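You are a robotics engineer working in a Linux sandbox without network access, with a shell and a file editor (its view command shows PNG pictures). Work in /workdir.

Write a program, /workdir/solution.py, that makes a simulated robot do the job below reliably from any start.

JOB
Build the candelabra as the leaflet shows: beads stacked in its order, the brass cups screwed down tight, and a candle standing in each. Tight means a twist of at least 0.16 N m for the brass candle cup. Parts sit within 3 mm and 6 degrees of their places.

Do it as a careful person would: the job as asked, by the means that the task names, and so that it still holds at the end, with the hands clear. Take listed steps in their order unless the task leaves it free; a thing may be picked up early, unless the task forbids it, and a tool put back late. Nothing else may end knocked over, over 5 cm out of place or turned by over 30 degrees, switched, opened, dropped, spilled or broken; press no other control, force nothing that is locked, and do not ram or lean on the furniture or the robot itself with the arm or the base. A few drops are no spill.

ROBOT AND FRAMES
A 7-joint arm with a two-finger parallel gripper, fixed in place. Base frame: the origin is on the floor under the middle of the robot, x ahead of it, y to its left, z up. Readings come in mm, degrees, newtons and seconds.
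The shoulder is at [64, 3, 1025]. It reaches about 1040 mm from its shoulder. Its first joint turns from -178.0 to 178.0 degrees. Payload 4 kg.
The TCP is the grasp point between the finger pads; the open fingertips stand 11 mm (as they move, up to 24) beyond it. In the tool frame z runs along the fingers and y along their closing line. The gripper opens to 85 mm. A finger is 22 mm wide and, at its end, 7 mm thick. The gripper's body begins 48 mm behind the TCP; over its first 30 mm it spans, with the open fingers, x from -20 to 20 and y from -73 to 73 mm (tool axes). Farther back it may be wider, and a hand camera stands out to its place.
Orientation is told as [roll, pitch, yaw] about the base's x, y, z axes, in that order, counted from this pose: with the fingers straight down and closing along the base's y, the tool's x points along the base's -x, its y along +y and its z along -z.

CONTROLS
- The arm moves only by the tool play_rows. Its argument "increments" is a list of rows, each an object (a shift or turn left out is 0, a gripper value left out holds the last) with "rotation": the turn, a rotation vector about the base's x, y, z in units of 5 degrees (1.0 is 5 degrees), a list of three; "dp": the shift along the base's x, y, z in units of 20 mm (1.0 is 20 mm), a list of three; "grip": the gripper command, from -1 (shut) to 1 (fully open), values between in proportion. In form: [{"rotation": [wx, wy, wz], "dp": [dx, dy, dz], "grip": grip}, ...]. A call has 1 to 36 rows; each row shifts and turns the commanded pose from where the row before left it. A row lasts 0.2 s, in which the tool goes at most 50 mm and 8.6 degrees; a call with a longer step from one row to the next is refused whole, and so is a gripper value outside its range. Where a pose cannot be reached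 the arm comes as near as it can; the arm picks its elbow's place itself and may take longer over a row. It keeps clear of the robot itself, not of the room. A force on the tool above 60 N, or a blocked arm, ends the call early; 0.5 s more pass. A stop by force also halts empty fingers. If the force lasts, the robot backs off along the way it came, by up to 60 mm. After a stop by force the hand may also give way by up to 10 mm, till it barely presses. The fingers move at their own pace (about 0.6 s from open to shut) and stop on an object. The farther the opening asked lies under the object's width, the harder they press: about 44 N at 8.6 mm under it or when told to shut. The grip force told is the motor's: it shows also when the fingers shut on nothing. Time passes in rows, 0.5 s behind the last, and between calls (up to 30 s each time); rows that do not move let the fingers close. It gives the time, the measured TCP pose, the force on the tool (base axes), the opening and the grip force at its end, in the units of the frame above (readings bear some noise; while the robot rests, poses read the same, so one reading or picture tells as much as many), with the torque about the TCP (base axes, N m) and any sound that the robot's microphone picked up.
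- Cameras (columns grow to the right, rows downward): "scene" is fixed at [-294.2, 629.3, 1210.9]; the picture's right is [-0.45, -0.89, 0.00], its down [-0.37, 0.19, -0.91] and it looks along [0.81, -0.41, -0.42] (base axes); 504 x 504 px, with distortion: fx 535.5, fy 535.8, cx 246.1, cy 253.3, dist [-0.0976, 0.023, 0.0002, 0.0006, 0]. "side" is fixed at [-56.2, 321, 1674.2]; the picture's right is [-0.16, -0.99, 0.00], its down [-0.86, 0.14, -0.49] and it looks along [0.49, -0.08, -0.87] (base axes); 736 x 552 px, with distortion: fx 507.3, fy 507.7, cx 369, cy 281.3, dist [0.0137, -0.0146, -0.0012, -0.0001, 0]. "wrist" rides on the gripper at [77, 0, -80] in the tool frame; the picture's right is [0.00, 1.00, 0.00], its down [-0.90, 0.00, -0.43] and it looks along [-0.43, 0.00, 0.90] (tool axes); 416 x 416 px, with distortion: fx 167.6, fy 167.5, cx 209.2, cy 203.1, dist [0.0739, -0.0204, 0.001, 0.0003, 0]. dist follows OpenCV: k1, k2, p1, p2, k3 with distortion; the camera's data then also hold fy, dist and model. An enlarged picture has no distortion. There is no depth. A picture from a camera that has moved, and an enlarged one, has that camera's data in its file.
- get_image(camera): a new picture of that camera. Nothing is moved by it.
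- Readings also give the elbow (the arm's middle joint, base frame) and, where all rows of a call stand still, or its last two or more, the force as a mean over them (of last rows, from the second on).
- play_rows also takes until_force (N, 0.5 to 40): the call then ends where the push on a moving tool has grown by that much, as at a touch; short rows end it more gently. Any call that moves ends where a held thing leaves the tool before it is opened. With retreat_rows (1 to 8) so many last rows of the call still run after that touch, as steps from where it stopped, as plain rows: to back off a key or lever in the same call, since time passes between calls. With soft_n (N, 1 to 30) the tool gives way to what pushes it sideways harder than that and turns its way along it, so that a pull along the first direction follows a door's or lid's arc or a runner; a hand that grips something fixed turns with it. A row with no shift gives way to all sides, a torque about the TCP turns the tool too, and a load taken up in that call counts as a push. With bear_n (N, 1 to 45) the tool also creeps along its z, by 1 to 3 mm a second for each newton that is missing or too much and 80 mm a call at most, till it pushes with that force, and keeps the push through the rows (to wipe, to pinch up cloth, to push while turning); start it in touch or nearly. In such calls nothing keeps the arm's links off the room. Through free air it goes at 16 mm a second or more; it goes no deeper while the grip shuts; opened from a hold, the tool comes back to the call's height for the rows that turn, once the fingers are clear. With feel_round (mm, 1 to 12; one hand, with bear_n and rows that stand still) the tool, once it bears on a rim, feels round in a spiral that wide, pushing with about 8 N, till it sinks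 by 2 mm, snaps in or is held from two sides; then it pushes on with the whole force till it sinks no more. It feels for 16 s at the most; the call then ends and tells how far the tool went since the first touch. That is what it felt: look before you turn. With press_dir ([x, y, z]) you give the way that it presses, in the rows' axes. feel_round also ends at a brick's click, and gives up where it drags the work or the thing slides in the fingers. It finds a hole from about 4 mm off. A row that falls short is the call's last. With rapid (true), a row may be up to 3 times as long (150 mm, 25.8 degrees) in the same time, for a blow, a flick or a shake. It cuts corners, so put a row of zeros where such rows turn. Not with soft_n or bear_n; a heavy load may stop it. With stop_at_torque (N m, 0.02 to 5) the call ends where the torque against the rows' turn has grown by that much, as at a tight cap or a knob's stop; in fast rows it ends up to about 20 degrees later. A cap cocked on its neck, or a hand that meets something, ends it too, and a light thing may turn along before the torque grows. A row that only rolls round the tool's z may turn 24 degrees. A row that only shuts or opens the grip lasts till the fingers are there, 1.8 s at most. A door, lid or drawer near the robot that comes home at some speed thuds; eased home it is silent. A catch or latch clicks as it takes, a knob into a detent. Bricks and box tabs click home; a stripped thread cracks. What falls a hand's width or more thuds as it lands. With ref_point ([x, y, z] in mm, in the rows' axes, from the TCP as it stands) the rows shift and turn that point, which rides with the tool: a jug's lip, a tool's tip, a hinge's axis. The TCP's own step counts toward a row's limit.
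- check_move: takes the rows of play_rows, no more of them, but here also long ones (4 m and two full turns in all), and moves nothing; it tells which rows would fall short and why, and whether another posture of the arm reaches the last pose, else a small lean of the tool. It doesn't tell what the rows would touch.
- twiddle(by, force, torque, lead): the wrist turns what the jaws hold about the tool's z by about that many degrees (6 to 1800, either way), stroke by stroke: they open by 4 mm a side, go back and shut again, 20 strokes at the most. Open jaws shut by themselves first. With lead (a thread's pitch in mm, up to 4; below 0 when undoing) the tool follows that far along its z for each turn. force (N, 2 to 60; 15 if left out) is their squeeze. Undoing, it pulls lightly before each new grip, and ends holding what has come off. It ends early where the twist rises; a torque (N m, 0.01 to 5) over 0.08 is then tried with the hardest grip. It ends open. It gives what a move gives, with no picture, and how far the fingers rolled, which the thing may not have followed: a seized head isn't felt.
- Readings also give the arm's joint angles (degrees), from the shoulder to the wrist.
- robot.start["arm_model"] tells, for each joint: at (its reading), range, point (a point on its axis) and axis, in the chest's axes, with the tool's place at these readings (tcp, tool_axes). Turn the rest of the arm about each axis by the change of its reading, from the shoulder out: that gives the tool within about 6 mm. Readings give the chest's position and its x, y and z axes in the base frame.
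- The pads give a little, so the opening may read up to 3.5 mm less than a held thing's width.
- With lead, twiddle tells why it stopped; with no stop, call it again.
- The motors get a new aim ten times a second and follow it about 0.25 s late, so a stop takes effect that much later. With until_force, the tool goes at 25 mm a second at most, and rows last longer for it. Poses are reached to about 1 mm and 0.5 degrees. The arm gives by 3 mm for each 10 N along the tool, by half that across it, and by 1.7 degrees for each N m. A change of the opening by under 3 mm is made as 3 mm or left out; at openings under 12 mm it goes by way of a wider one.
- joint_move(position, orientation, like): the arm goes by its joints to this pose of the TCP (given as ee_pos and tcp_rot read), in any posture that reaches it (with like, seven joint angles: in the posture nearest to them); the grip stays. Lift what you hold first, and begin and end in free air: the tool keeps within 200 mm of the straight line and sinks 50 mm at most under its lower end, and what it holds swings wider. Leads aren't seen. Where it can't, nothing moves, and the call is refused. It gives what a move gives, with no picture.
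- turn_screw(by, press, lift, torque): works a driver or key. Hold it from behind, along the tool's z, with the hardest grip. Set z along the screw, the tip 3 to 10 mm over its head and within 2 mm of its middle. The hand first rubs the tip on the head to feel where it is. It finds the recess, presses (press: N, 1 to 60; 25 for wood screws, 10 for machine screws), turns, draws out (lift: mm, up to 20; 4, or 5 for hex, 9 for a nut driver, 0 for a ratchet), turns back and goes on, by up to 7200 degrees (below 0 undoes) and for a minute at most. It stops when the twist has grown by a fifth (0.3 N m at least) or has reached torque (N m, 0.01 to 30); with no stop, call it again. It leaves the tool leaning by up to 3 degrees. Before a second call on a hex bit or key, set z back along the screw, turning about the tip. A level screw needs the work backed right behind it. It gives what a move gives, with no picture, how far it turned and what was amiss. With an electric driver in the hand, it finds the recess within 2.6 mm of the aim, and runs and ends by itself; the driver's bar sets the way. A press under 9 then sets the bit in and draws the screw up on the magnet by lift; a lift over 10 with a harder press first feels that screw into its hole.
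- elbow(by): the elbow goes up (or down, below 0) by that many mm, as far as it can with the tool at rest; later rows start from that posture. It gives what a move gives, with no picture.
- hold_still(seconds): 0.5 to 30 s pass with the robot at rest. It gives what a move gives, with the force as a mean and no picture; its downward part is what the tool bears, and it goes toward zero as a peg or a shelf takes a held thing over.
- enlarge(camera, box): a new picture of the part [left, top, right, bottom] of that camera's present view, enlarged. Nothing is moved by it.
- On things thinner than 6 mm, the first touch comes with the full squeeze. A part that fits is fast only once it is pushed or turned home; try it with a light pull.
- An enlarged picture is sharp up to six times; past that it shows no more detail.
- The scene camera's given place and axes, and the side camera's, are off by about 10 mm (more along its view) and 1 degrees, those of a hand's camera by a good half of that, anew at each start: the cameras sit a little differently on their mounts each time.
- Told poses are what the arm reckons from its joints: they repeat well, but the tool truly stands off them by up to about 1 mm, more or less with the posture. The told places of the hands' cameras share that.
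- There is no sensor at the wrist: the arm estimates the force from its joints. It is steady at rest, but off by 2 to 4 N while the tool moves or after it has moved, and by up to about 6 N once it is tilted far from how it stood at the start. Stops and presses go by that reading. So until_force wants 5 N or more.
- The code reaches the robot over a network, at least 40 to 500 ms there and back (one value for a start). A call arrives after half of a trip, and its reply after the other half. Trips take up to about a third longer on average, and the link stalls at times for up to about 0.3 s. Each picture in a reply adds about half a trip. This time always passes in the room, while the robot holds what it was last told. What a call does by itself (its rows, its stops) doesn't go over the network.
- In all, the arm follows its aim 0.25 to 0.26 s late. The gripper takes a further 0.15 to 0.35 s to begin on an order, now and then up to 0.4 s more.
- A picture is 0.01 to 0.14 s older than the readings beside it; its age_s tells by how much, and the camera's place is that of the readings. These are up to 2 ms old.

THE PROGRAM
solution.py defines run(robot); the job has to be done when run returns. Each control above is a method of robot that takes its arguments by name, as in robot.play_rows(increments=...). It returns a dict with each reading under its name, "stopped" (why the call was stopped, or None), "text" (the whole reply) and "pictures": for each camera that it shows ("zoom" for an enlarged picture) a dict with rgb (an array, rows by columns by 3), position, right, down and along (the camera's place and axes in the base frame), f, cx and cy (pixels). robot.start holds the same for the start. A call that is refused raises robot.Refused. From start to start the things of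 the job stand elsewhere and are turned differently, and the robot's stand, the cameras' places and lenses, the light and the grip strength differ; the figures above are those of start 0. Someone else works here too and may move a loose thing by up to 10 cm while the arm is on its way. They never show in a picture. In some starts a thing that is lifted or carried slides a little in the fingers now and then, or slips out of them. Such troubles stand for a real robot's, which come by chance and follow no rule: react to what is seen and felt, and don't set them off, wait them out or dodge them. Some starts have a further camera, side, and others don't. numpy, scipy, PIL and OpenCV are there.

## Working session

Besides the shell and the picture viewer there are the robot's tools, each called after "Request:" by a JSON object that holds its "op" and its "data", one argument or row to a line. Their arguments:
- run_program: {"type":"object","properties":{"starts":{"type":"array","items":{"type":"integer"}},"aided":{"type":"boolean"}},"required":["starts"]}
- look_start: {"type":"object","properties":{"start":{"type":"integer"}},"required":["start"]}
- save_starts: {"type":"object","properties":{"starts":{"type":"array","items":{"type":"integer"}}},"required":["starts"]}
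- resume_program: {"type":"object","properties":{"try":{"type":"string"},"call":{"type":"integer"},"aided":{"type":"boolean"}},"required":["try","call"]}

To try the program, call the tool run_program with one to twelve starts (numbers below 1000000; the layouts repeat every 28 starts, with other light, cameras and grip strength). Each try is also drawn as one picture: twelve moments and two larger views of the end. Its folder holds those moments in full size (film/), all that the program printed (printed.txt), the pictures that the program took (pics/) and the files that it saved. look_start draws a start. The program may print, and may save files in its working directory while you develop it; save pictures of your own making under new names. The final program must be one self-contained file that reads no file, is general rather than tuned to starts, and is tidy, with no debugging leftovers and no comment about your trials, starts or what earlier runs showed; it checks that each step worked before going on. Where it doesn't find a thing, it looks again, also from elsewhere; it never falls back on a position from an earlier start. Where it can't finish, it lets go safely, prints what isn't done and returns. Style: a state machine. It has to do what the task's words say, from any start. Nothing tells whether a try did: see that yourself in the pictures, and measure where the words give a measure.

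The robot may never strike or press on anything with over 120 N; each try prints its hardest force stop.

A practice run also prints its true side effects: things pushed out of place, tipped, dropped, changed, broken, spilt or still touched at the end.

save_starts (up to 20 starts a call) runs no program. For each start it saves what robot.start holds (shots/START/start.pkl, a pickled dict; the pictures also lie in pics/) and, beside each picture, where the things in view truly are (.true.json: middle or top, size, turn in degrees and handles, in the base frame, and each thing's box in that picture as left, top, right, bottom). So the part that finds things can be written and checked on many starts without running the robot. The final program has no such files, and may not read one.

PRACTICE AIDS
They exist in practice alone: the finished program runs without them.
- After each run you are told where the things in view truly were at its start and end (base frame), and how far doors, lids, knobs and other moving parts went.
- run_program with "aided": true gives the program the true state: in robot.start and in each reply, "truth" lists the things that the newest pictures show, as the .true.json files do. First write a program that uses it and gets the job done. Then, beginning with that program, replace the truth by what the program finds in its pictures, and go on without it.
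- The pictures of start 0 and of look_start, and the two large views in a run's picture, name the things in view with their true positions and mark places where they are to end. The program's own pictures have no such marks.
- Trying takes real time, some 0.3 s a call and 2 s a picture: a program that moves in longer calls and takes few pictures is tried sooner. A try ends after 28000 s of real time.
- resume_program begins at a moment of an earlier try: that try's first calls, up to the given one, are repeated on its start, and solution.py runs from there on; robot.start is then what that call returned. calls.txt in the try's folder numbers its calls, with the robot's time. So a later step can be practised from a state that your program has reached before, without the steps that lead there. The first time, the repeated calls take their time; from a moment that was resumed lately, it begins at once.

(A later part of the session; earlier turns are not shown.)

Request:
{"op": "run_program", "data": {
  "starts": [112,118,122,126,130,131,132,113,115,133,134,139]
}}

```text
start 112: the program ran to its end; ended at 1355 s after 689 calls; force stops 0; side effects: none; picture: runs/038_start112/film.png
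truly, at the start (base frame, mm): candelabra base middle [589.0, 308.0, 827.0], turned -44.0 degrees; teal cone bead middle [831.0, -5.0, 761.0], turned 44.0 degrees; yellow ball bead middle [711.0, 127.0, 763.0], turned -119.0 degrees; red disc bead middle [331.0, 238.0, 757.0], turned 126.0 degrees; purple hexagon bead middle [466.0, 203.0, 759.0], turned 43.0 degrees; pink ball bead middle [448.0, 107.0, 763.0], turned 27.0 degrees; green cube bead middle [623.0, -89.0, 758.0], turned -35.0 degrees; orange disc bead middle [483.0, 517.0, 757.0], turned 65.0 degrees; blue ball bead middle [548.0, 248.0, 763.0], turned -45.0 degrees; red cone bead middle [757.0, 21.0, 761.0], turned -162.0 degrees; yellow cube bead middle [423.0, 553.0, 762.0], turned 94.0 degrees; blue disc bead middle [732.0, 289.0, 757.0], turned 176.0 degrees; white hexagon bead middle [193.0, 497.0, 755.0], turned 150.0 degrees; candle middle [516.0, 156.0, 805.0], turned -44.0 degrees; candle middle [555.0, 117.0, 805.0], turned -44.0 degrees; candle middle [594.0, 79.0, 805.0], turned -44.0 degrees
truly, at the end (base frame, mm): candelabra base middle [588.0, 309.0, 827.0], turned -45.0 degrees; teal cone bead middle [517.0, 380.0, 793.0], turned 91.0 degrees; yellow ball bead middle [518.0, 379.0, 819.0], turned -73.0 degrees; red disc bead middle [518.0, 379.0, 841.0], turned 60.0 degrees; purple hexagon bead middle [588.0, 308.0, 791.0], turned -47.0 degrees; pink ball bead middle [588.0, 309.0, 815.0], turned 68.0 degrees; green cube bead middle [588.0, 309.0, 842.0], turned 135.0 degrees; orange disc bead middle [588.0, 309.0, 863.0], turned 62.0 degrees; blue ball bead middle [589.0, 309.0, 885.0], turned -22.0 degrees; red cone bead middle [659.0, 239.0, 793.0], turned -152.0 degrees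; yellow cube bead middle [660.0, 239.0, 818.0], turned 45.0 degrees; blue disc bead middle [659.0, 239.0, 839.0], turned 164.0 degrees; white hexagon bead middle [659.0, 239.0, 857.0], turned 14.0 degrees; candle middle [518.0, 379.0, 915.0], turned -1.0 degrees; candle middle [660.0, 239.0, 933.0], turned -42.0 degrees; candle middle [588.0, 309.0, 965.0], turned -17.0 degrees
done: teal cone on the short rod
done: purple hexagon on the tall rod
done: red cone on the medium rod
done: yellow ball on the short rod
done: pink ball on the tall rod
done: yellow cube on the medium rod
done: red disc on the short rod
done: green cube on the tall rod
done: blue disc on the medium rod
done: orange disc on the tall rod
done: white hexagon on the medium rod
done: blue ball on the tall rod
done: cup on the short rod
done: cup on the medium rod
done: cup on the tall rod
done: candle on the short rod
done: candle on the medium rod
done: candle on the tall rod
The candelabra is built.
t 1355.2 calls 689 cpu 138

start 118: the program ran to its end; ended at 1549 s after 940 calls; force stops 0; side effects: none; picture: runs/038_start118/film.png
truly, at the start (base frame, mm): candelabra base middle [629.0, 234.0, 827.0], turned -44.0 degrees; teal cone bead middle [786.0, -97.0, 761.0], turned 41.0 degrees; yellow ball bead middle [817.0, -38.0, 763.0], turned -134.0 degrees; red disc bead middle [340.0, 199.0, 757.0], turned 146.0 degrees; purple hexagon bead middle [897.0, 77.0, 759.0], turned -163.0 degrees; pink ball bead middle [401.0, 379.0, 763.0], turned 76.0 degrees; green cube bead middle [741.0, -30.0, 762.0], turned -145.0 degrees; orange disc bead middle [252.0, 432.0, 754.0], turned -77.0 degrees; blue ball bead middle [554.0, 193.0, 763.0], turned 128.0 degrees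; red cone bead middle [612.0, -116.0, 757.0], turned -155.0 degrees; yellow cube bead middle [453.0, 96.0, 762.0], turned 125.0 degrees; blue disc bead middle [539.0, -17.0, 757.0], turned 178.0 degrees; white hexagon bead middle [394.0, 499.0, 759.0], turned -53.0 degrees; candle middle [556.0, 81.0, 805.0], turned -44.0 degrees; candle middle [596.0, 42.0, 805.0], turned -44.0 degrees; candle middle [635.0, 4.0, 805.0], turned -44.0 degrees
truly, at the end (base frame, mm): candelabra base middle [629.0, 234.0, 827.0], turned -45.0 degrees; teal cone bead middle [558.0, 304.0, 793.0], turned 72.0 degrees; yellow ball bead middle [558.0, 304.0, 819.0], turned -105.0 degrees; red disc bead middle [558.0, 304.0, 841.0], turned -135.0 degrees; purple hexagon bead middle [629.0, 234.0, 791.0], turned -105.0 degrees; pink ball bead middle [630.0, 234.0, 815.0], turned 30.0 degrees; green cube bead middle [629.0, 233.0, 842.0], turned 45.0 degrees; orange disc bead middle [629.0, 233.0, 863.0], turned 134.0 degrees; blue ball bead middle [629.0, 233.0, 885.0], turned -111.0 degrees; red cone bead middle [700.0, 163.0, 793.0], turned -156.0 degrees; yellow cube bead middle [700.0, 163.0, 818.0], turned 128.0 degrees; blue disc bead middle [701.0, 163.0, 839.0], turned -154.0 degrees; white hexagon bead middle [701.0, 163.0, 857.0], turned -105.0 degrees; candle middle [558.0, 304.0, 915.0], turned -14.0 degrees; candle middle [700.0, 163.0, 933.0], turned -31.0 degrees; candle middle [629.0, 233.0, 965.0], turned -27.0 degrees
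[56] pick, teal cone on the short rod: it has been moved
[60] look, teal cone on the short rod: it has been moved
done: teal cone on the short rod
done: purple hexagon on the tall rod
done: red cone on the medium rod
done: yellow ball on the short rod
done: pink ball on the tall rod
done: yellow cube on the medium rod
[195] carry, red disc on the short rod: stopped in row 1: the held thing left the tool; the commanded pose is now the measured one
done: red disc on the short rod
[231] carry, green cube on the tall rod: stopped in row 6: the held thing left the tool; the commanded pose is now the measured one
[246] carry, green cube on the tall rod: stopped in row 15: the held thing left the tool; the commanded pose is now the measured one
done: green cube on the tall rod
done: blue disc on the medium rod
[308] carry, orange disc on the tall rod: stopped in row 5: the held thing left the tool; the commanded pose is now the measured one
done: orange disc on the tall rod
done: white hexagon on the medium rod
done: blue ball on the tall rod
done: cup on the short rod
done: cup on the medium rod
done: cup on the tall rod
done: candle on the short rod
done: candle on the medium rod
done: candle on the tall rod
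The candelabra is built.
t 1549.2 calls 940 cpu 152

start 122: the program ran to its end; ended at 1411 s after 820 calls; force stops 0; side effects: none; picture: runs/038_start122/film.png
truly, at the start (base frame, mm): candelabra base middle [601.0, 315.0, 827.0], turned -59.0 degrees; teal cone bead middle [497.0, 234.0, 761.0], turned -14.0 degrees; yellow ball bead middle [773.0, 155.0, 763.0], turned -29.0 degrees; red disc bead middle [337.0, 434.0, 757.0], turned -118.0 degrees; purple hexagon bead middle [715.0, 18.0, 759.0], turned 3.0 degrees; pink ball bead middle [132.0, 342.0, 754.0], turned 53.0 degrees; green cube bead middle [573.0, -80.0, 762.0], turned 170.0 degrees; orange disc bead middle [267.0, 651.0, 757.0], turned -43.0 degrees; blue ball bead middle [298.0, 271.0, 763.0], turned -141.0 degrees; red cone bead middle [590.0, 85.0, 761.0], turned -75.0 degrees; yellow cube bead middle [212.0, 541.0, 762.0], turned -6.0 degrees; blue disc bead middle [440.0, 85.0, 757.0], turned 52.0 degrees; white hexagon bead middle [149.0, 531.0, 759.0], turned -135.0 degrees; candle middle [437.0, 207.0, 805.0], turned -49.0 degrees; candle middle [473.0, 165.0, 805.0], turned -49.0 degrees; candle middle [509.0, 124.0, 805.0], turned -49.0 degrees
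truly, at the end (base frame, mm): candelabra base middle [602.0, 316.0, 827.0], turned -60.0 degrees; teal cone bead middle [551.0, 402.0, 793.0], turned -45.0 degrees; yellow ball bead middle [551.0, 402.0, 819.0], turned 1.0 degrees; red disc bead middle [551.0, 402.0, 841.0], turned -120.0 degrees; purple hexagon bead middle [602.0, 316.0, 791.0], turned 2.0 degrees; pink ball bead middle [602.0, 316.0, 815.0], turned 22.0 degrees; green cube bead middle [602.0, 316.0, 842.0], turned -149.0 degrees; orange disc bead middle [602.0, 316.0, 863.0], turned -44.0 degrees; blue ball bead middle [602.0, 316.0, 885.0], turned -161.0 degrees; red cone bead middle [652.0, 229.0, 793.0], turned -70.0 degrees; yellow cube bead middle [653.0, 229.0, 818.0], turned 30.0 degrees; blue disc bead middle [653.0, 230.0, 839.0], turned 85.0 degrees; white hexagon bead middle [653.0, 230.0, 857.0], turned -179.0 degrees; candle middle [551.0, 402.0, 915.0], turned 0.0 degrees; candle middle [652.0, 229.0, 933.0], turned -30.0 degrees; candle middle [602.0, 315.0, 965.0], turned -30.0 degrees
done: teal cone on the short rod
done: purple hexagon on the tall rod
done: red cone on the medium rod
done: yellow ball on the short rod
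done: pink ball on the tall rod
done: yellow cube on the medium rod
done: red disc on the short rod
done: green cube on the tall rod
done: blue disc on the medium rod
done: orange disc on the tall rod
done: white hexagon on the medium rod
done: blue ball on the tall rod
done: cup on the short rod
done: cup on the medium rod
done: cup on the tall rod
done: candle on the short rod
done: candle on the medium rod
done: candle on the tall rod
The candelabra is built.
t 1410.5 calls 820 cpu 112

start 126: the program ran to its end; ended at 1336 s after 799 calls; force stops 0; side effects: none; picture: runs/038_start126/film.png
truly, at the start (base frame, mm): candelabra base middle [617.0, 357.0, 827.0], turned -45.0 degrees; teal cone bead middle [531.0, 306.0, 761.0], turned 125.0 degrees; yellow ball bead middle [813.0, 55.0, 763.0], turned 5.0 degrees; red disc bead middle [455.0, 214.0, 757.0], turned -63.0 degrees; purple hexagon bead middle [751.0, -98.0, 755.0], turned 129.0 degrees; pink ball bead middle [342.0, 428.0, 763.0], turned -75.0 degrees; green cube bead middle [752.0, 102.0, 762.0], turned 138.0 degrees; orange disc bead middle [486.0, 367.0, 757.0], turned -80.0 degrees; blue ball bead middle [442.0, 605.0, 763.0], turned 51.0 degrees; red cone bead middle [624.0, 39.0, 761.0], turned -150.0 degrees; yellow cube bead middle [267.0, 386.0, 762.0], turned 145.0 degrees; blue disc bead middle [754.0, 344.0, 757.0], turned -148.0 degrees; white hexagon bead middle [225.0, 545.0, 756.0], turned 70.0 degrees; candle middle [543.0, 205.0, 805.0], turned -45.0 degrees; candle middle [582.0, 166.0, 805.0], turned -45.0 degrees; candle middle [621.0, 127.0, 805.0], turned -45.0 degrees
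truly, at the end (base frame, mm): candelabra base middle [616.0, 357.0, 827.0], turned -45.0 degrees; teal cone bead middle [545.0, 428.0, 793.0], turned 154.0 degrees; yellow ball bead middle [546.0, 428.0, 819.0], turned 52.0 degrees; red disc bead middle [546.0, 428.0, 841.0], turned -44.0 degrees; purple hexagon bead middle [616.0, 357.0, 791.0], turned -168.0 degrees; pink ball bead middle [617.0, 356.0, 815.0], turned -124.0 degrees; green cube bead middle [616.0, 357.0, 842.0], turned 135.0 degrees; orange disc bead middle [616.0, 357.0, 863.0], turned -64.0 degrees; blue ball bead middle [617.0, 357.0, 885.0], turned 30.0 degrees; red cone bead middle [687.0, 286.0, 793.0], turned -124.0 degrees; yellow cube bead middle [687.0, 287.0, 818.0], turned 136.0 degrees; blue disc bead middle [687.0, 287.0, 839.0], turned -118.0 degrees; white hexagon bead middle [687.0, 287.0, 857.0], turned -46.0 degrees; candle middle [545.0, 428.0, 915.0], turned -2.0 degrees; candle middle [687.0, 286.0, 933.0], turned -29.0 degrees; candle middle [616.0, 357.0, 965.0], turned -31.0 degrees
done: teal cone on the short rod
done: purple hexagon on the tall rod
done: red cone on the medium rod
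done: yellow ball on the short rod
done: pink ball on the tall rod
done: yellow cube on the medium rod
done: red disc on the short rod
done: green cube on the tall rod
done: blue disc on the medium rod
done: orange disc on the tall rod
done: white hexagon on the medium rod
done: blue ball on the tall rod
done: cup on the short rod
done: cup on the medium rod
done: cup on the tall rod
done: candle on the short rod
done: candle on the medium rod
done: candle on the tall rod
The candelabra is built.
t 1335.5 calls 799 cpu 114

start 130: the program ran to its end; ended at 1280 s after 756 calls; force stops 0; side effects: none; picture: runs/038_start130/film.png
truly, at the start (base frame, mm): candelabra base middle [585.0, 383.0, 827.0], turned -44.0 degrees; teal cone bead middle [491.0, 87.0, 761.0], turned 140.0 degrees; yellow ball bead middle [553.0, 242.0, 763.0], turned 166.0 degrees; red disc bead middle [384.0, 163.0, 755.0], turned -165.0 degrees; purple hexagon bead middle [692.0, 119.0, 759.0], turned 156.0 degrees; pink ball bead middle [332.0, 450.0, 763.0], turned -7.0 degrees; green cube bead middle [892.0, 40.0, 757.0], turned 124.0 degrees; orange disc bead middle [381.0, 298.0, 757.0], turned -25.0 degrees; blue ball bead middle [290.0, 583.0, 763.0], turned 138.0 degrees; red cone bead middle [839.0, 108.0, 761.0], turned 148.0 degrees; yellow cube bead middle [463.0, 306.0, 762.0], turned -11.0 degrees; blue disc bead middle [754.0, 26.0, 757.0], turned -132.0 degrees; white hexagon bead middle [141.0, 443.0, 759.0], turned -101.0 degrees; candle middle [508.0, 170.0, 805.0], turned -45.0 degrees; candle middle [547.0, 131.0, 805.0], turned -45.0 degrees; candle middle [585.0, 92.0, 805.0], turned -45.0 degrees
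truly, at the end (base frame, mm): candelabra base middle [585.0, 384.0, 827.0], turned -44.0 degrees; teal cone bead middle [513.0, 453.0, 793.0], turned -154.0 degrees; yellow ball bead middle [513.0, 453.0, 819.0], turned -179.0 degrees; red disc bead middle [513.0, 453.0, 841.0], turned -60.0 degrees; purple hexagon bead middle [585.0, 384.0, 791.0], turned -163.0 degrees; pink ball bead middle [585.0, 384.0, 815.0], turned -41.0 degrees; green cube bead middle [585.0, 384.0, 842.0], turned 46.0 degrees; orange disc bead middle [585.0, 384.0, 863.0], turned -37.0 degrees; blue ball bead middle [585.0, 384.0, 885.0], turned 95.0 degrees; red cone bead middle [657.0, 314.0, 793.0], turned -165.0 degrees; yellow cube bead middle [657.0, 315.0, 818.0], turned 46.0 degrees; blue disc bead middle [657.0, 315.0, 839.0], turned -126.0 degrees; white hexagon bead middle [657.0, 315.0, 857.0], turned -165.0 degrees; candle middle [513.0, 453.0, 915.0], turned 4.0 degrees; candle middle [657.0, 315.0, 933.0], turned -29.0 degrees; candle middle [584.0, 384.0, 965.0], turned -29.0 degrees
done: teal cone on the short rod
done: purple hexagon on the tall rod
done: red cone on the medium rod
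done: yellow ball on the short rod
done: pink ball on the tall rod
done: yellow cube on the medium rod
[186] thread, red disc on the short rod: it stopped 2.9 mm into its way in
done: red disc on the short rod
done: green cube on the tall rod
done: blue disc on the medium rod
done: orange disc on the tall rod
done: white hexagon on the medium rod
done: blue ball on the tall rod
done: cup on the short rod
done: cup on the medium rod
done: cup on the tall rod
done: candle on the short rod
done: candle on the medium rod
done: candle on the tall rod
The candelabra is built.
t 1280.5 calls 756 cpu 118

start 131: the program ran to its end; ended at 1766 s after 934 calls; force stops 0; side effects: none; picture: runs/038_start131/film.png
truly, at the start (base frame, mm): candelabra base middle [539.0, 589.0, 825.0], turned 129.0 degrees; teal cone bead middle [757.0, 303.0, 761.0], turned 20.0 degrees; yellow ball bead middle [786.0, 194.0, 763.0], turned 22.0 degrees; red disc bead middle [196.0, 449.0, 757.0], turned -7.0 degrees; purple hexagon bead middle [694.0, 194.0, 759.0], turned 6.0 degrees; pink ball bead middle [344.0, 505.0, 763.0], turned 8.0 degrees; green cube bead middle [660.0, 286.0, 762.0], turned -57.0 degrees; orange disc bead middle [247.0, 643.0, 757.0], turned -62.0 degrees; blue ball bead middle [308.0, 407.0, 763.0], turned 5.0 degrees; red cone bead middle [707.0, 78.0, 761.0], turned 96.0 degrees; yellow cube bead middle [113.0, 480.0, 755.0], turned 140.0 degrees; blue disc bead middle [457.0, 438.0, 757.0], turned -138.0 degrees; white hexagon bead middle [269.0, 346.0, 756.0], turned -59.0 degrees; candle middle [472.0, 276.0, 805.0], turned -45.0 degrees; candle middle [511.0, 237.0, 805.0], turned -45.0 degrees; candle middle [550.0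, 198.0, 805.0], turned -45.0 degrees
truly, at the end (base frame, mm): candelabra base middle [511.0, 563.0, 827.0], turned 136.0 degrees; teal cone bead middle [584.0, 493.0, 793.0], turned 52.0 degrees; yellow ball bead middle [584.0, 494.0, 819.0], turned 47.0 degrees; red disc bead middle [584.0, 494.0, 841.0], turned -43.0 degrees; purple hexagon bead middle [511.0, 563.0, 791.0], turned 17.0 degrees; pink ball bead middle [511.0, 563.0, 815.0], turned 1.0 degrees; green cube bead middle [511.0, 563.0, 842.0], turned -44.0 degrees; orange disc bead middle [511.0, 563.0, 863.0], turned -90.0 degrees; blue ball bead middle [512.0, 563.0, 885.0], turned -9.0 degrees; red cone bead middle [439.0, 632.0, 793.0], turned -174.0 degrees; yellow cube bead middle [440.0, 632.0, 818.0], turned -44.0 degrees; blue disc bead middle [439.0, 632.0, 839.0], turned -154.0 degrees; white hexagon bead middle [439.0, 632.0, 857.0], turned 136.0 degrees; candle middle [583.0, 493.0, 915.0], turned -11.0 degrees; candle middle [439.0, 631.0, 933.0], turned 1.0 degrees; candle middle [511.0, 562.0, 965.0], turned -30.0 degrees
done: teal cone on the short rod
done: purple hexagon on the tall rod
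done: red cone on the medium rod
done: yellow ball on the short rod
done: pink ball on the tall rod
done: yellow cube on the medium rod
done: red disc on the short rod
done: green cube on the tall rod
done: blue disc on the medium rod
done: orange disc on the tall rod
done: white hexagon on the medium rod
done: blue ball on the tall rod
done: cup on the short rod
done: cup on the medium rod
done: cup on the tall rod
done: candle on the short rod
done: candle on the medium rod
done: candle on the tall rod
The candelabra is built.
t 1765.6 calls 934 cpu 145

start 132: the program ran to its end; ended at 1420 s after 834 calls; force stops 0; side effects: none; picture: runs/038_start132/film.png
truly, at the start (base frame, mm): candelabra base middle [582.0, 392.0, 827.0], turned -45.0 degrees; teal cone bead middle [764.0, 181.0, 761.0], turned -131.0 degrees; yellow ball bead middle [629.0, 234.0, 763.0], turned -61.0 degrees; red disc bead middle [289.0, 630.0, 757.0], turned 14.0 degrees; purple hexagon bead middle [776.0, 281.0, 759.0], turned -111.0 degrees; pink ball bead middle [438.0, 227.0, 763.0], turned -38.0 degrees; green cube bead middle [697.0, -77.0, 757.0], turned 108.0 degrees; orange disc bead middle [393.0, 638.0, 757.0], turned -126.0 degrees; blue ball bead middle [362.0, 315.0, 763.0], turned 125.0 degrees; red cone bead middle [713.0, -2.0, 761.0], turned -151.0 degrees; yellow cube bead middle [168.0, 562.0, 758.0], turned 34.0 degrees; blue disc bead middle [593.0, 76.0, 757.0], turned 120.0 degrees; white hexagon bead middle [182.0, 451.0, 759.0], turned 2.0 degrees; candle middle [508.0, 240.0, 805.0], turned -45.0 degrees; candle middle [547.0, 202.0, 805.0], turned -45.0 degrees; candle middle [585.0, 163.0, 805.0], turned -45.0 degrees
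truly, at the end (base frame, mm): candelabra base middle [581.0, 392.0, 827.0], turned -45.0 degrees; teal cone bead middle [511.0, 462.0, 793.0], turned -106.0 degrees; yellow ball bead middle [510.0, 463.0, 819.0], turned -30.0 degrees; red disc bead middle [510.0, 462.0, 841.0], turned 26.0 degrees; purple hexagon bead middle [581.0, 392.0, 791.0], turned -106.0 degrees; pink ball bead middle [581.0, 392.0, 815.0], turned -50.0 degrees; green cube bead middle [582.0, 392.0, 842.0], turned -135.0 degrees; orange disc bead middle [581.0, 392.0, 863.0], turned 171.0 degrees; blue ball bead middle [581.0, 392.0, 885.0], turned 108.0 degrees; red cone bead middle [651.0, 321.0, 793.0], turned -88.0 degrees; yellow cube bead middle [651.0, 321.0, 818.0], turned -45.0 degrees; blue disc bead middle [651.0, 321.0, 839.0], turned 135.0 degrees; white hexagon bead middle [651.0, 321.0, 857.0], turned -46.0 degrees; candle middle [511.0, 463.0, 915.0], turned -1.0 degrees; candle middle [651.0, 321.0, 933.0], turned -28.0 degrees; candle middle [581.0, 391.0, 965.0], turned -29.0 degrees
done: teal cone on the short rod
done: purple hexagon on the tall rod
done: red cone on the medium rod
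done: yellow ball on the short rod
done: pink ball on the tall rod
done: yellow cube on the medium rod
done: red disc on the short rod
done: green cube on the tall rod
done: blue disc on the medium rod
done: orange disc on the tall rod
done: white hexagon on the medium rod
done: blue ball on the tall rod
done: cup on the short rod
done: cup on the medium rod
done: cup on the tall rod
done: candle on the short rod
done: candle on the medium rod
done: candle on the tall rod
The candelabra is built.
t 1419.8 calls 834 cpu 170

start 113: the program ran to its end; ended at 1459 s after 838 calls; force stops 0; side effects: none; picture: runs/038_start113/film.png
truly, at the start (base frame, mm): candelabra base middle [652.0, 314.0, 827.0], turned -43.0 degrees; teal cone bead middle [735.0, 374.0, 760.0], turned 110.0 degrees; yellow ball bead middle [907.0, -78.0, 754.0], turned 178.0 degrees; red disc bead middle [465.0, 289.0, 757.0], turned 171.0 degrees; purple hexagon bead middle [714.0, -42.0, 759.0], turned 88.0 degrees; pink ball bead middle [386.0, 339.0, 763.0], turned -100.0 degrees; green cube bead middle [795.0, 134.0, 762.0], turned 151.0 degrees; orange disc bead middle [308.0, 390.0, 757.0], turned -4.0 degrees; blue ball bead middle [538.0, 492.0, 763.0], turned 75.0 degrees; red cone bead middle [958.0, 81.0, 761.0], turned -56.0 degrees; yellow cube bead middle [550.0, 95.0, 762.0], turned 122.0 degrees; blue disc bead middle [764.0, 21.0, 757.0], turned -109.0 degrees; white hexagon bead middle [437.0, 566.0, 759.0], turned -87.0 degrees; candle middle [583.0, 159.0, 805.0], turned -43.0 degrees; candle middle [624.0, 122.0, 805.0], turned -43.0 degrees; candle middle [664.0, 85.0, 805.0], turned -43.0 degrees
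truly, at the end (base frame, mm): candelabra base middle [651.0, 314.0, 827.0], turned -43.0 degrees; teal cone bead middle [577.0, 383.0, 793.0], turned 53.0 degrees; yellow ball bead middle [577.0, 383.0, 819.0], turned -166.0 degrees; red disc bead middle [578.0, 383.0, 841.0], turned 126.0 degrees; purple hexagon bead middle [650.0, 314.0, 791.0], turned 77.0 degrees; pink ball bead middle [651.0, 314.0, 815.0], turned -130.0 degrees; green cube bead middle [651.0, 314.0, 842.0], turned -133.0 degrees; orange disc bead middle [651.0, 314.0, 863.0], turned -37.0 degrees; blue ball bead middle [651.0, 315.0, 885.0], turned 11.0 degrees; red cone bead middle [724.0, 246.0, 793.0], turned -6.0 degrees; yellow cube bead middle [723.0, 246.0, 818.0], turned 136.0 degrees; blue disc bead middle [723.0, 246.0, 839.0], turned -118.0 degrees; white hexagon bead middle [723.0, 246.0, 857.0], turned -43.0 degrees; candle middle [577.0, 382.0, 915.0], turned -12.0 degrees; candle middle [724.0, 246.0, 933.0], turned -44.0 degrees; candle middle [650.0, 314.0, 965.0], turned -16.0 degrees
done: teal cone on the short rod
[77] pick, purple hexagon on the tall rod: stopped in row 3: the held thing left the tool; the commanded pose is now the measured one
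[87] pick, purple hexagon on the tall rod: it has been moved
done: purple hexagon on the tall rod
done: red cone on the medium rod
done: yellow ball on the short rod
done: pink ball on the tall rod
done: yellow cube on the medium rod
[208] thread, red disc on the short rod: it stopped 3.4 mm into its way in
done: red disc on the short rod
done: green cube on the tall rod
done: blue disc on the medium rod
done: orange disc on the tall rod
done: white hexagon on the medium rod
done: blue ball on the tall rod
done: cup on the short rod
[427] look, cup on the medium rod: it has been moved
done: cup on the medium rod
done: cup on the tall rod
done: candle on the short rod
done: candle on the medium rod
done: candle on the tall rod
The candelabra is built.
t 1458.5 calls 838 cpu 192

start 115: the program ran to its end; ended at 1453 s after 916 calls; force stops 0; side effects: none; picture: runs/038_start115/film.png
truly, at the start (base frame, mm): candelabra base middle [641.0, 230.0, 827.0], turned 168.0 degrees; teal cone bead middle [809.0, -108.0, 760.0], turned 95.0 degrees; yellow ball bead middle [572.0, 5.0, 763.0], turned 140.0 degrees; red disc bead middle [262.0, 491.0, 756.0], turned 127.0 degrees; purple hexagon bead middle [761.0, -30.0, 759.0], turned -71.0 degrees; pink ball bead middle [285.0, 158.0, 754.0], turned -63.0 degrees; green cube bead middle [672.0, -126.0, 762.0], turned 151.0 degrees; orange disc bead middle [258.0, 216.0, 748.0], turned 51.0 degrees; blue ball bead middle [185.0, 395.0, 763.0], turned -143.0 degrees; red cone bead middle [878.0, 71.0, 761.0], turned -70.0 degrees; yellow cube bead middle [442.0, 159.0, 762.0], turned -44.0 degrees; blue disc bead middle [739.0, -182.0, 755.0], turned 20.0 degrees; white hexagon bead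 middle [404.0, 485.0, 759.0], turned 30.0 degrees; candle middle [535.0, 112.0, 805.0], turned -44.0 degrees; candle middle [575.0, 74.0, 805.0], turned -44.0 degrees; candle middle [614.0, 36.0, 805.0], turned -44.0 degrees
truly, at the end (base frame, mm): candelabra base middle [642.0, 230.0, 827.0], turned 168.0 degrees; teal cone bead middle [739.0, 209.0, 793.0], turned 161.0 degrees; yellow ball bead middle [740.0, 210.0, 819.0], turned 95.0 degrees; red disc bead middle [739.0, 209.0, 841.0], turned 11.0 degrees; purple hexagon bead middle [642.0, 230.0, 791.0], turned -72.0 degrees; pink ball bead middle [642.0, 231.0, 815.0], turned 5.0 degrees; green cube bead middle [642.0, 231.0, 842.0], turned 167.0 degrees; orange disc bead middle [642.0, 231.0, 863.0], turned -9.0 degrees; blue ball bead middle [642.0, 231.0, 885.0], turned 170.0 degrees; red cone bead middle [545.0, 252.0, 793.0], turned -46.0 degrees; yellow cube bead middle [544.0, 252.0, 818.0], turned -103.0 degrees; blue disc bead middle [544.0, 252.0, 839.0], turned 69.0 degrees; white hexagon bead middle [544.0, 252.0, 857.0], turned -13.0 degrees; candle middle [739.0, 209.0, 915.0], turned -42.0 degrees; candle middle [544.0, 251.0, 933.0], turned -14.0 degrees; candle middle [642.0, 230.0, 965.0], turned -27.0 degrees
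[61] carry, teal cone on the short rod: stopped in row 1: the held thing left the tool; the commanded pose is now the measured one
done: teal cone on the short rod
done: purple hexagon on the tall rod
done: red cone on the medium rod
done: yellow ball on the short rod
done: pink ball on the tall rod
done: yellow cube on the medium rod
done: red disc on the short rod
done: green cube on the tall rod
done: blue disc on the medium rod
done: orange disc on the tall rod
done: white hexagon on the medium rod
done: blue ball on the tall rod
done: cup on the short rod
done: cup on the medium rod
done: cup on the tall rod
done: candle on the short rod
done: candle on the medium rod
done: candle on the tall rod
The candelabra is built.
t 1453.5 calls 916 cpu 122

start 133: the program ran to its end; ended at 1246 s after 704 calls; force stops 0; side effects: none; picture: runs/038_start133/film.png
truly, at the start (base frame, mm): candelabra base middle [602.0, 365.0, 827.0], turned -43.0 degrees; teal cone bead middle [923.0, 90.0, 761.0], turned 72.0 degrees; yellow ball bead middle [833.0, 81.0, 763.0], turned 53.0 degrees; red disc bead middle [472.0, 138.0, 757.0], turned -126.0 degrees; purple hexagon bead middle [633.0, 161.0, 759.0], turned -38.0 degrees; pink ball bead middle [347.0, 326.0, 763.0], turned 50.0 degrees; green cube bead middle [808.0, 148.0, 762.0], turned -44.0 degrees; orange disc bead middle [296.0, 432.0, 757.0], turned 3.0 degrees; blue ball bead middle [428.0, 313.0, 763.0], turned -72.0 degrees; red cone bead middle [542.0, 19.0, 759.0], turned 118.0 degrees; yellow cube bead middle [260.0, 382.0, 762.0], turned 142.0 degrees; blue disc bead middle [787.0, -29.0, 757.0], turned 61.0 degrees; white hexagon bead middle [437.0, 210.0, 759.0],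 turned -148.0 degrees; candle middle [559.0, 132.0, 805.0], turned -44.0 degrees; candle middle [598.0, 94.0, 805.0], turned -44.0 degrees; candle middle [637.0, 55.0, 805.0], turned -44.0 degrees
truly, at the end (base frame, mm): candelabra base middle [602.0, 365.0, 827.0], turned -43.0 degrees; teal cone bead middle [528.0, 433.0, 793.0], turned 108.0 degrees; yellow ball bead middle [528.0, 433.0, 819.0], turned 91.0 degrees; red disc bead middle [528.0, 433.0, 841.0], turned -150.0 degrees; purple hexagon bead middle [601.0, 365.0, 791.0], turned -43.0 degrees; pink ball bead middle [602.0, 365.0, 815.0], turned 36.0 degrees; green cube bead middle [602.0, 365.0, 842.0], turned -43.0 degrees; orange disc bead middle [602.0, 366.0, 863.0], turned -41.0 degrees; blue ball bead middle [602.0, 365.0, 885.0], turned -72.0 degrees; red cone bead middle [676.0, 298.0, 793.0], turned -77.0 degrees; yellow cube bead middle [675.0, 298.0, 818.0], turned 137.0 degrees; blue disc bead middle [675.0, 298.0, 839.0], turned 121.0 degrees; white hexagon bead middle [675.0, 298.0, 857.0], turned -103.0 degrees; candle middle [528.0, 432.0, 915.0], turned 3.0 degrees; candle middle [675.0, 297.0, 933.0], turned -26.0 degrees; candle middle [601.0, 365.0, 965.0], turned -13.0 degrees
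[54] pick, teal cone on the short rod: it has been moved
[58] look, teal cone on the short rod: it has been moved
done: teal cone on the short rod
[98] thread, purple hexagon on the tall rod: it stopped 3.3 mm into its way in
done: purple hexagon on the tall rod
done: red cone on the medium rod
done: yellow ball on the short rod
done: pink ball on the tall rod
done: yellow cube on the medium rod
done: red disc on the short rod
done: green cube on the tall rod
done: blue disc on the medium rod
done: orange disc on the tall rod
done: white hexagon on the medium rod
done: blue ball on the tall rod
done: cup on the short rod
done: cup on the medium rod
done: cup on the tall rod
done: candle on the short rod
done: candle on the medium rod
done: candle on the tall rod
The candelabra is built.
t 1246.3 calls 704 cpu 116

start 134: the program ran to its end; ended at 192 s after 120 calls; force stops 0; side effects: none; picture: runs/038_start134/film.png
truly, at the start (base frame, mm): candelabra base middle [435.0, 440.0, 827.0], turned 140.0 degrees; teal cone bead middle [358.0, 202.0, 761.0], turned -130.0 degrees; yellow ball bead middle [665.0, 242.0, 763.0], turned -2.0 degrees; red disc bead middle [184.0, 542.0, 757.0], turned -157.0 degrees; purple hexagon bead middle [581.0, 145.0, 759.0], turned -46.0 degrees; pink ball bead middle [316.0, 303.0, 763.0], turned 88.0 degrees; green cube bead middle [635.0, 65.0, 762.0], turned 7.0 degrees; orange disc bead middle [267.0, 351.0, 757.0], turned -143.0 degrees; blue ball bead middle [167.0, 418.0, 763.0], turned -13.0 degrees; red cone bead middle [755.0, 204.0, 761.0], turned 157.0 degrees; yellow cube bead middle [323.0, 145.0, 753.0], turned 75.0 degrees; blue disc bead middle [409.0, 127.0, 756.0], turned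 -52.0 degrees; white hexagon bead middle [295.0, 631.0, 759.0], turned -171.0 degrees; candle middle [408.0, 252.0, 805.0], turned -43.0 degrees; candle middle [448.0, 214.0, 805.0], turned -43.0 degrees; candle middle [488.0, 176.0, 805.0], turned -43.0 degrees
truly, at the end (base frame, mm): candelabra base middle [435.0, 440.0, 827.0], turned 140.0 degrees; teal cone bead middle [358.0, 202.0, 761.0], turned -130.0 degrees; yellow ball bead middle [665.0, 242.0, 763.0], turned -2.0 degrees; red disc bead middle [184.0, 542.0, 757.0], turned -157.0 degrees; purple hexagon bead middle [581.0, 145.0, 759.0], turned -46.0 degrees; pink ball bead middle [316.0, 303.0, 763.0], turned 88.0 degrees; green cube bead middle [635.0, 65.0, 762.0], turned 7.0 degrees; orange disc bead middle [267.0, 351.0, 757.0], turned -143.0 degrees; blue ball bead middle [167.0, 418.0, 763.0], turned -13.0 degrees; red cone bead middle [755.0, 204.0, 761.0], turned 157.0 degrees; yellow cube bead middle [323.0, 145.0, 753.0], turned 75.0 degrees; blue disc bead middle [409.0, 127.0, 756.0], turned -52.0 degrees; white hexagon bead middle [295.0, 631.0, 759.0], turned -171.0 degrees; candle middle [408.0, 252.0, 805.0], turned -43.0 degrees; candle middle [448.0, 214.0, 805.0], turned -43.0 degrees; candle middle [488.0, 176.0, 805.0], turned -43.0 degrees
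the start: stopped in row 1: the arm was blocked (forearm on the robot's body); the commanded pose is now the measured one
[68] survey, at the start: stopped in row 1: the arm was blocked (forearm on the robot's body); the commanded pose is now the measured one
[69] survey, at the start: stopped in row 1: the arm was blocked (forearm on the robot's body); the commanded pose is now the measured one
[70] survey, at the start: stopped in row 1: the arm was blocked (forearm on the robot's body); the commanded pose is now the measured one
[71] survey, at the start: stopped in row 1: the arm was blocked (forearm on the robot's body); the commanded pose is now the measured one
[72] survey, at the start: stopped in row 1: the arm was blocked (forearm on the robot's body); the commanded pose is now the measured one
[73] survey, at the start: stopped in row 1: the arm was blocked (forearm on the robot's body); the commanded pose is now the measured one
[74] survey, at the start: stopped in row 1: the arm was blocked (forearm on the robot's body); the commanded pose is now the measured one
[75] survey, at the start: stopped in row 1: the arm was blocked (forearm on the robot's body); the commanded pose is now the measured one
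[76] survey, at the start: stopped in row 1: the arm was blocked (forearm on the robot's body); the commanded pose is now the measured one
[77] survey, at the start: stopped in row 1: the arm was blocked (forearm on the robot's body); the commanded pose is now the measured one
[78] survey, at the start: stopped in row 1: the arm was blocked (forearm on the robot's body); the commanded pose is now the measured one
[79] survey, at the start: stopped in row 1: the arm was blocked (forearm on the robot's body); the commanded pose is now the measured one
[102] survey, at the start: the move fell short
[118] survey, at the start: stopped in row 6: the arm was blocked (arm near the robot's body); the commanded pose is now the measured one
Not done: teal cone on the short rod, purple hexagon on the tall rod, red cone on the medium rod, yellow ball on the short rod, pink ball on the tall rod, yellow cube on the medium rod, red disc on the short rod, green cube on the tall rod, blue disc on the medium rod, orange disc on the tall rod, white hexagon on the medium rod, blue ball on the tall rod, cup on the short rod, cup on the medium rod, cup on the tall rod, candle on the short rod, candle on the medium rod, candle on the tall rod
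t 192.4 calls 120 cpu 7

start 139: the program ran to its end; ended at 1288 s after 734 calls; force stops 0; side effects: none; picture: runs/038_start139/film.png
truly, at the start (base frame, mm): candelabra base middle [619.0, 72.0, 827.0], turned 94.0 degrees; teal cone bead middle [454.0, -308.0, 761.0], turned 94.0 degrees; yellow ball bead middle [452.0, -444.0, 754.0], turned -139.0 degrees; red disc bead middle [346.0, 260.0, 756.0], turned -5.0 degrees; purple hexagon bead middle [632.0, -228.0, 759.0], turned 64.0 degrees; pink ball bead middle [441.0, 374.0, 763.0], turned 90.0 degrees; green cube bead middle [495.0, -68.0, 762.0], turned 72.0 degrees; orange disc bead middle [384.0, 167.0, 757.0], turned -179.0 degrees; blue ball bead middle [647.0, 345.0, 763.0], turned 70.0 degrees; red cone bead middle [536.0, -341.0, 761.0], turned -78.0 degrees; yellow cube bead middle [468.0, 427.0, 758.0], turned 93.0 degrees; blue disc bead middle [351.0, -62.0, 757.0], turned 59.0 degrees; white hexagon bead middle [492.0, 72.0, 759.0], turned -152.0 degrees; candle middle [431.0, -42.0, 805.0], turned -91.0 degrees; candle middle [431.0, -96.0, 805.0], turned -91.0 degrees; candle middle [430.0, -151.0, 805.0], turned -91.0 degrees
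truly, at the end (base frame, mm): candelabra base middle [618.0, 72.0, 827.0], turned 93.0 degrees; teal cone bead middle [624.0, -28.0, 793.0], turned 140.0 degrees; yellow ball bead middle [623.0, -29.0, 819.0], turned -82.0 degrees; red disc bead middle [623.0, -28.0, 841.0], turned 179.0 degrees; purple hexagon bead middle [618.0, 72.0, 791.0], turned 93.0 degrees; pink ball bead middle [617.0, 72.0, 815.0], turned 54.0 degrees; green cube bead middle [617.0, 72.0, 842.0], turned 93.0 degrees; orange disc bead middle [617.0, 72.0, 863.0], turned 171.0 degrees; blue ball bead middle [617.0, 72.0, 885.0], turned 45.0 degrees; red cone bead middle [611.0, 172.0, 793.0], turned -16.0 degrees; yellow cube bead middle [611.0, 171.0, 818.0], turned 3.0 degrees; blue disc bead middle [611.0, 171.0, 839.0], turned 152.0 degrees; white hexagon bead middle [612.0, 171.0, 857.0], turned -87.0 degrees; candle middle [624.0, -29.0, 915.0], turned -41.0 degrees; candle middle [612.0, 171.0, 933.0], turned -27.0 degrees; candle middle [617.0, 71.0, 965.0], turned -71.0 degrees
done: teal cone on the short rod
done: purple hexagon on the tall rod
done: red cone on the medium rod
done: yellow ball on the short rod
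done: pink ball on the tall rod
done: yellow cube on the medium rod
done: red disc on the short rod
done: green cube on the tall rod
done: blue disc on the medium rod
done: orange disc on the tall rod
done: white hexagon on the medium rod
done: blue ball on the tall rod
done: cup on the short rod
done: cup on the medium rod
done: cup on the tall rod
done: candle on the short rod
done: candle on the medium rod
done: candle on the tall rod
The candelabra is built.
t 1287.8 calls 734 cpu 114
```

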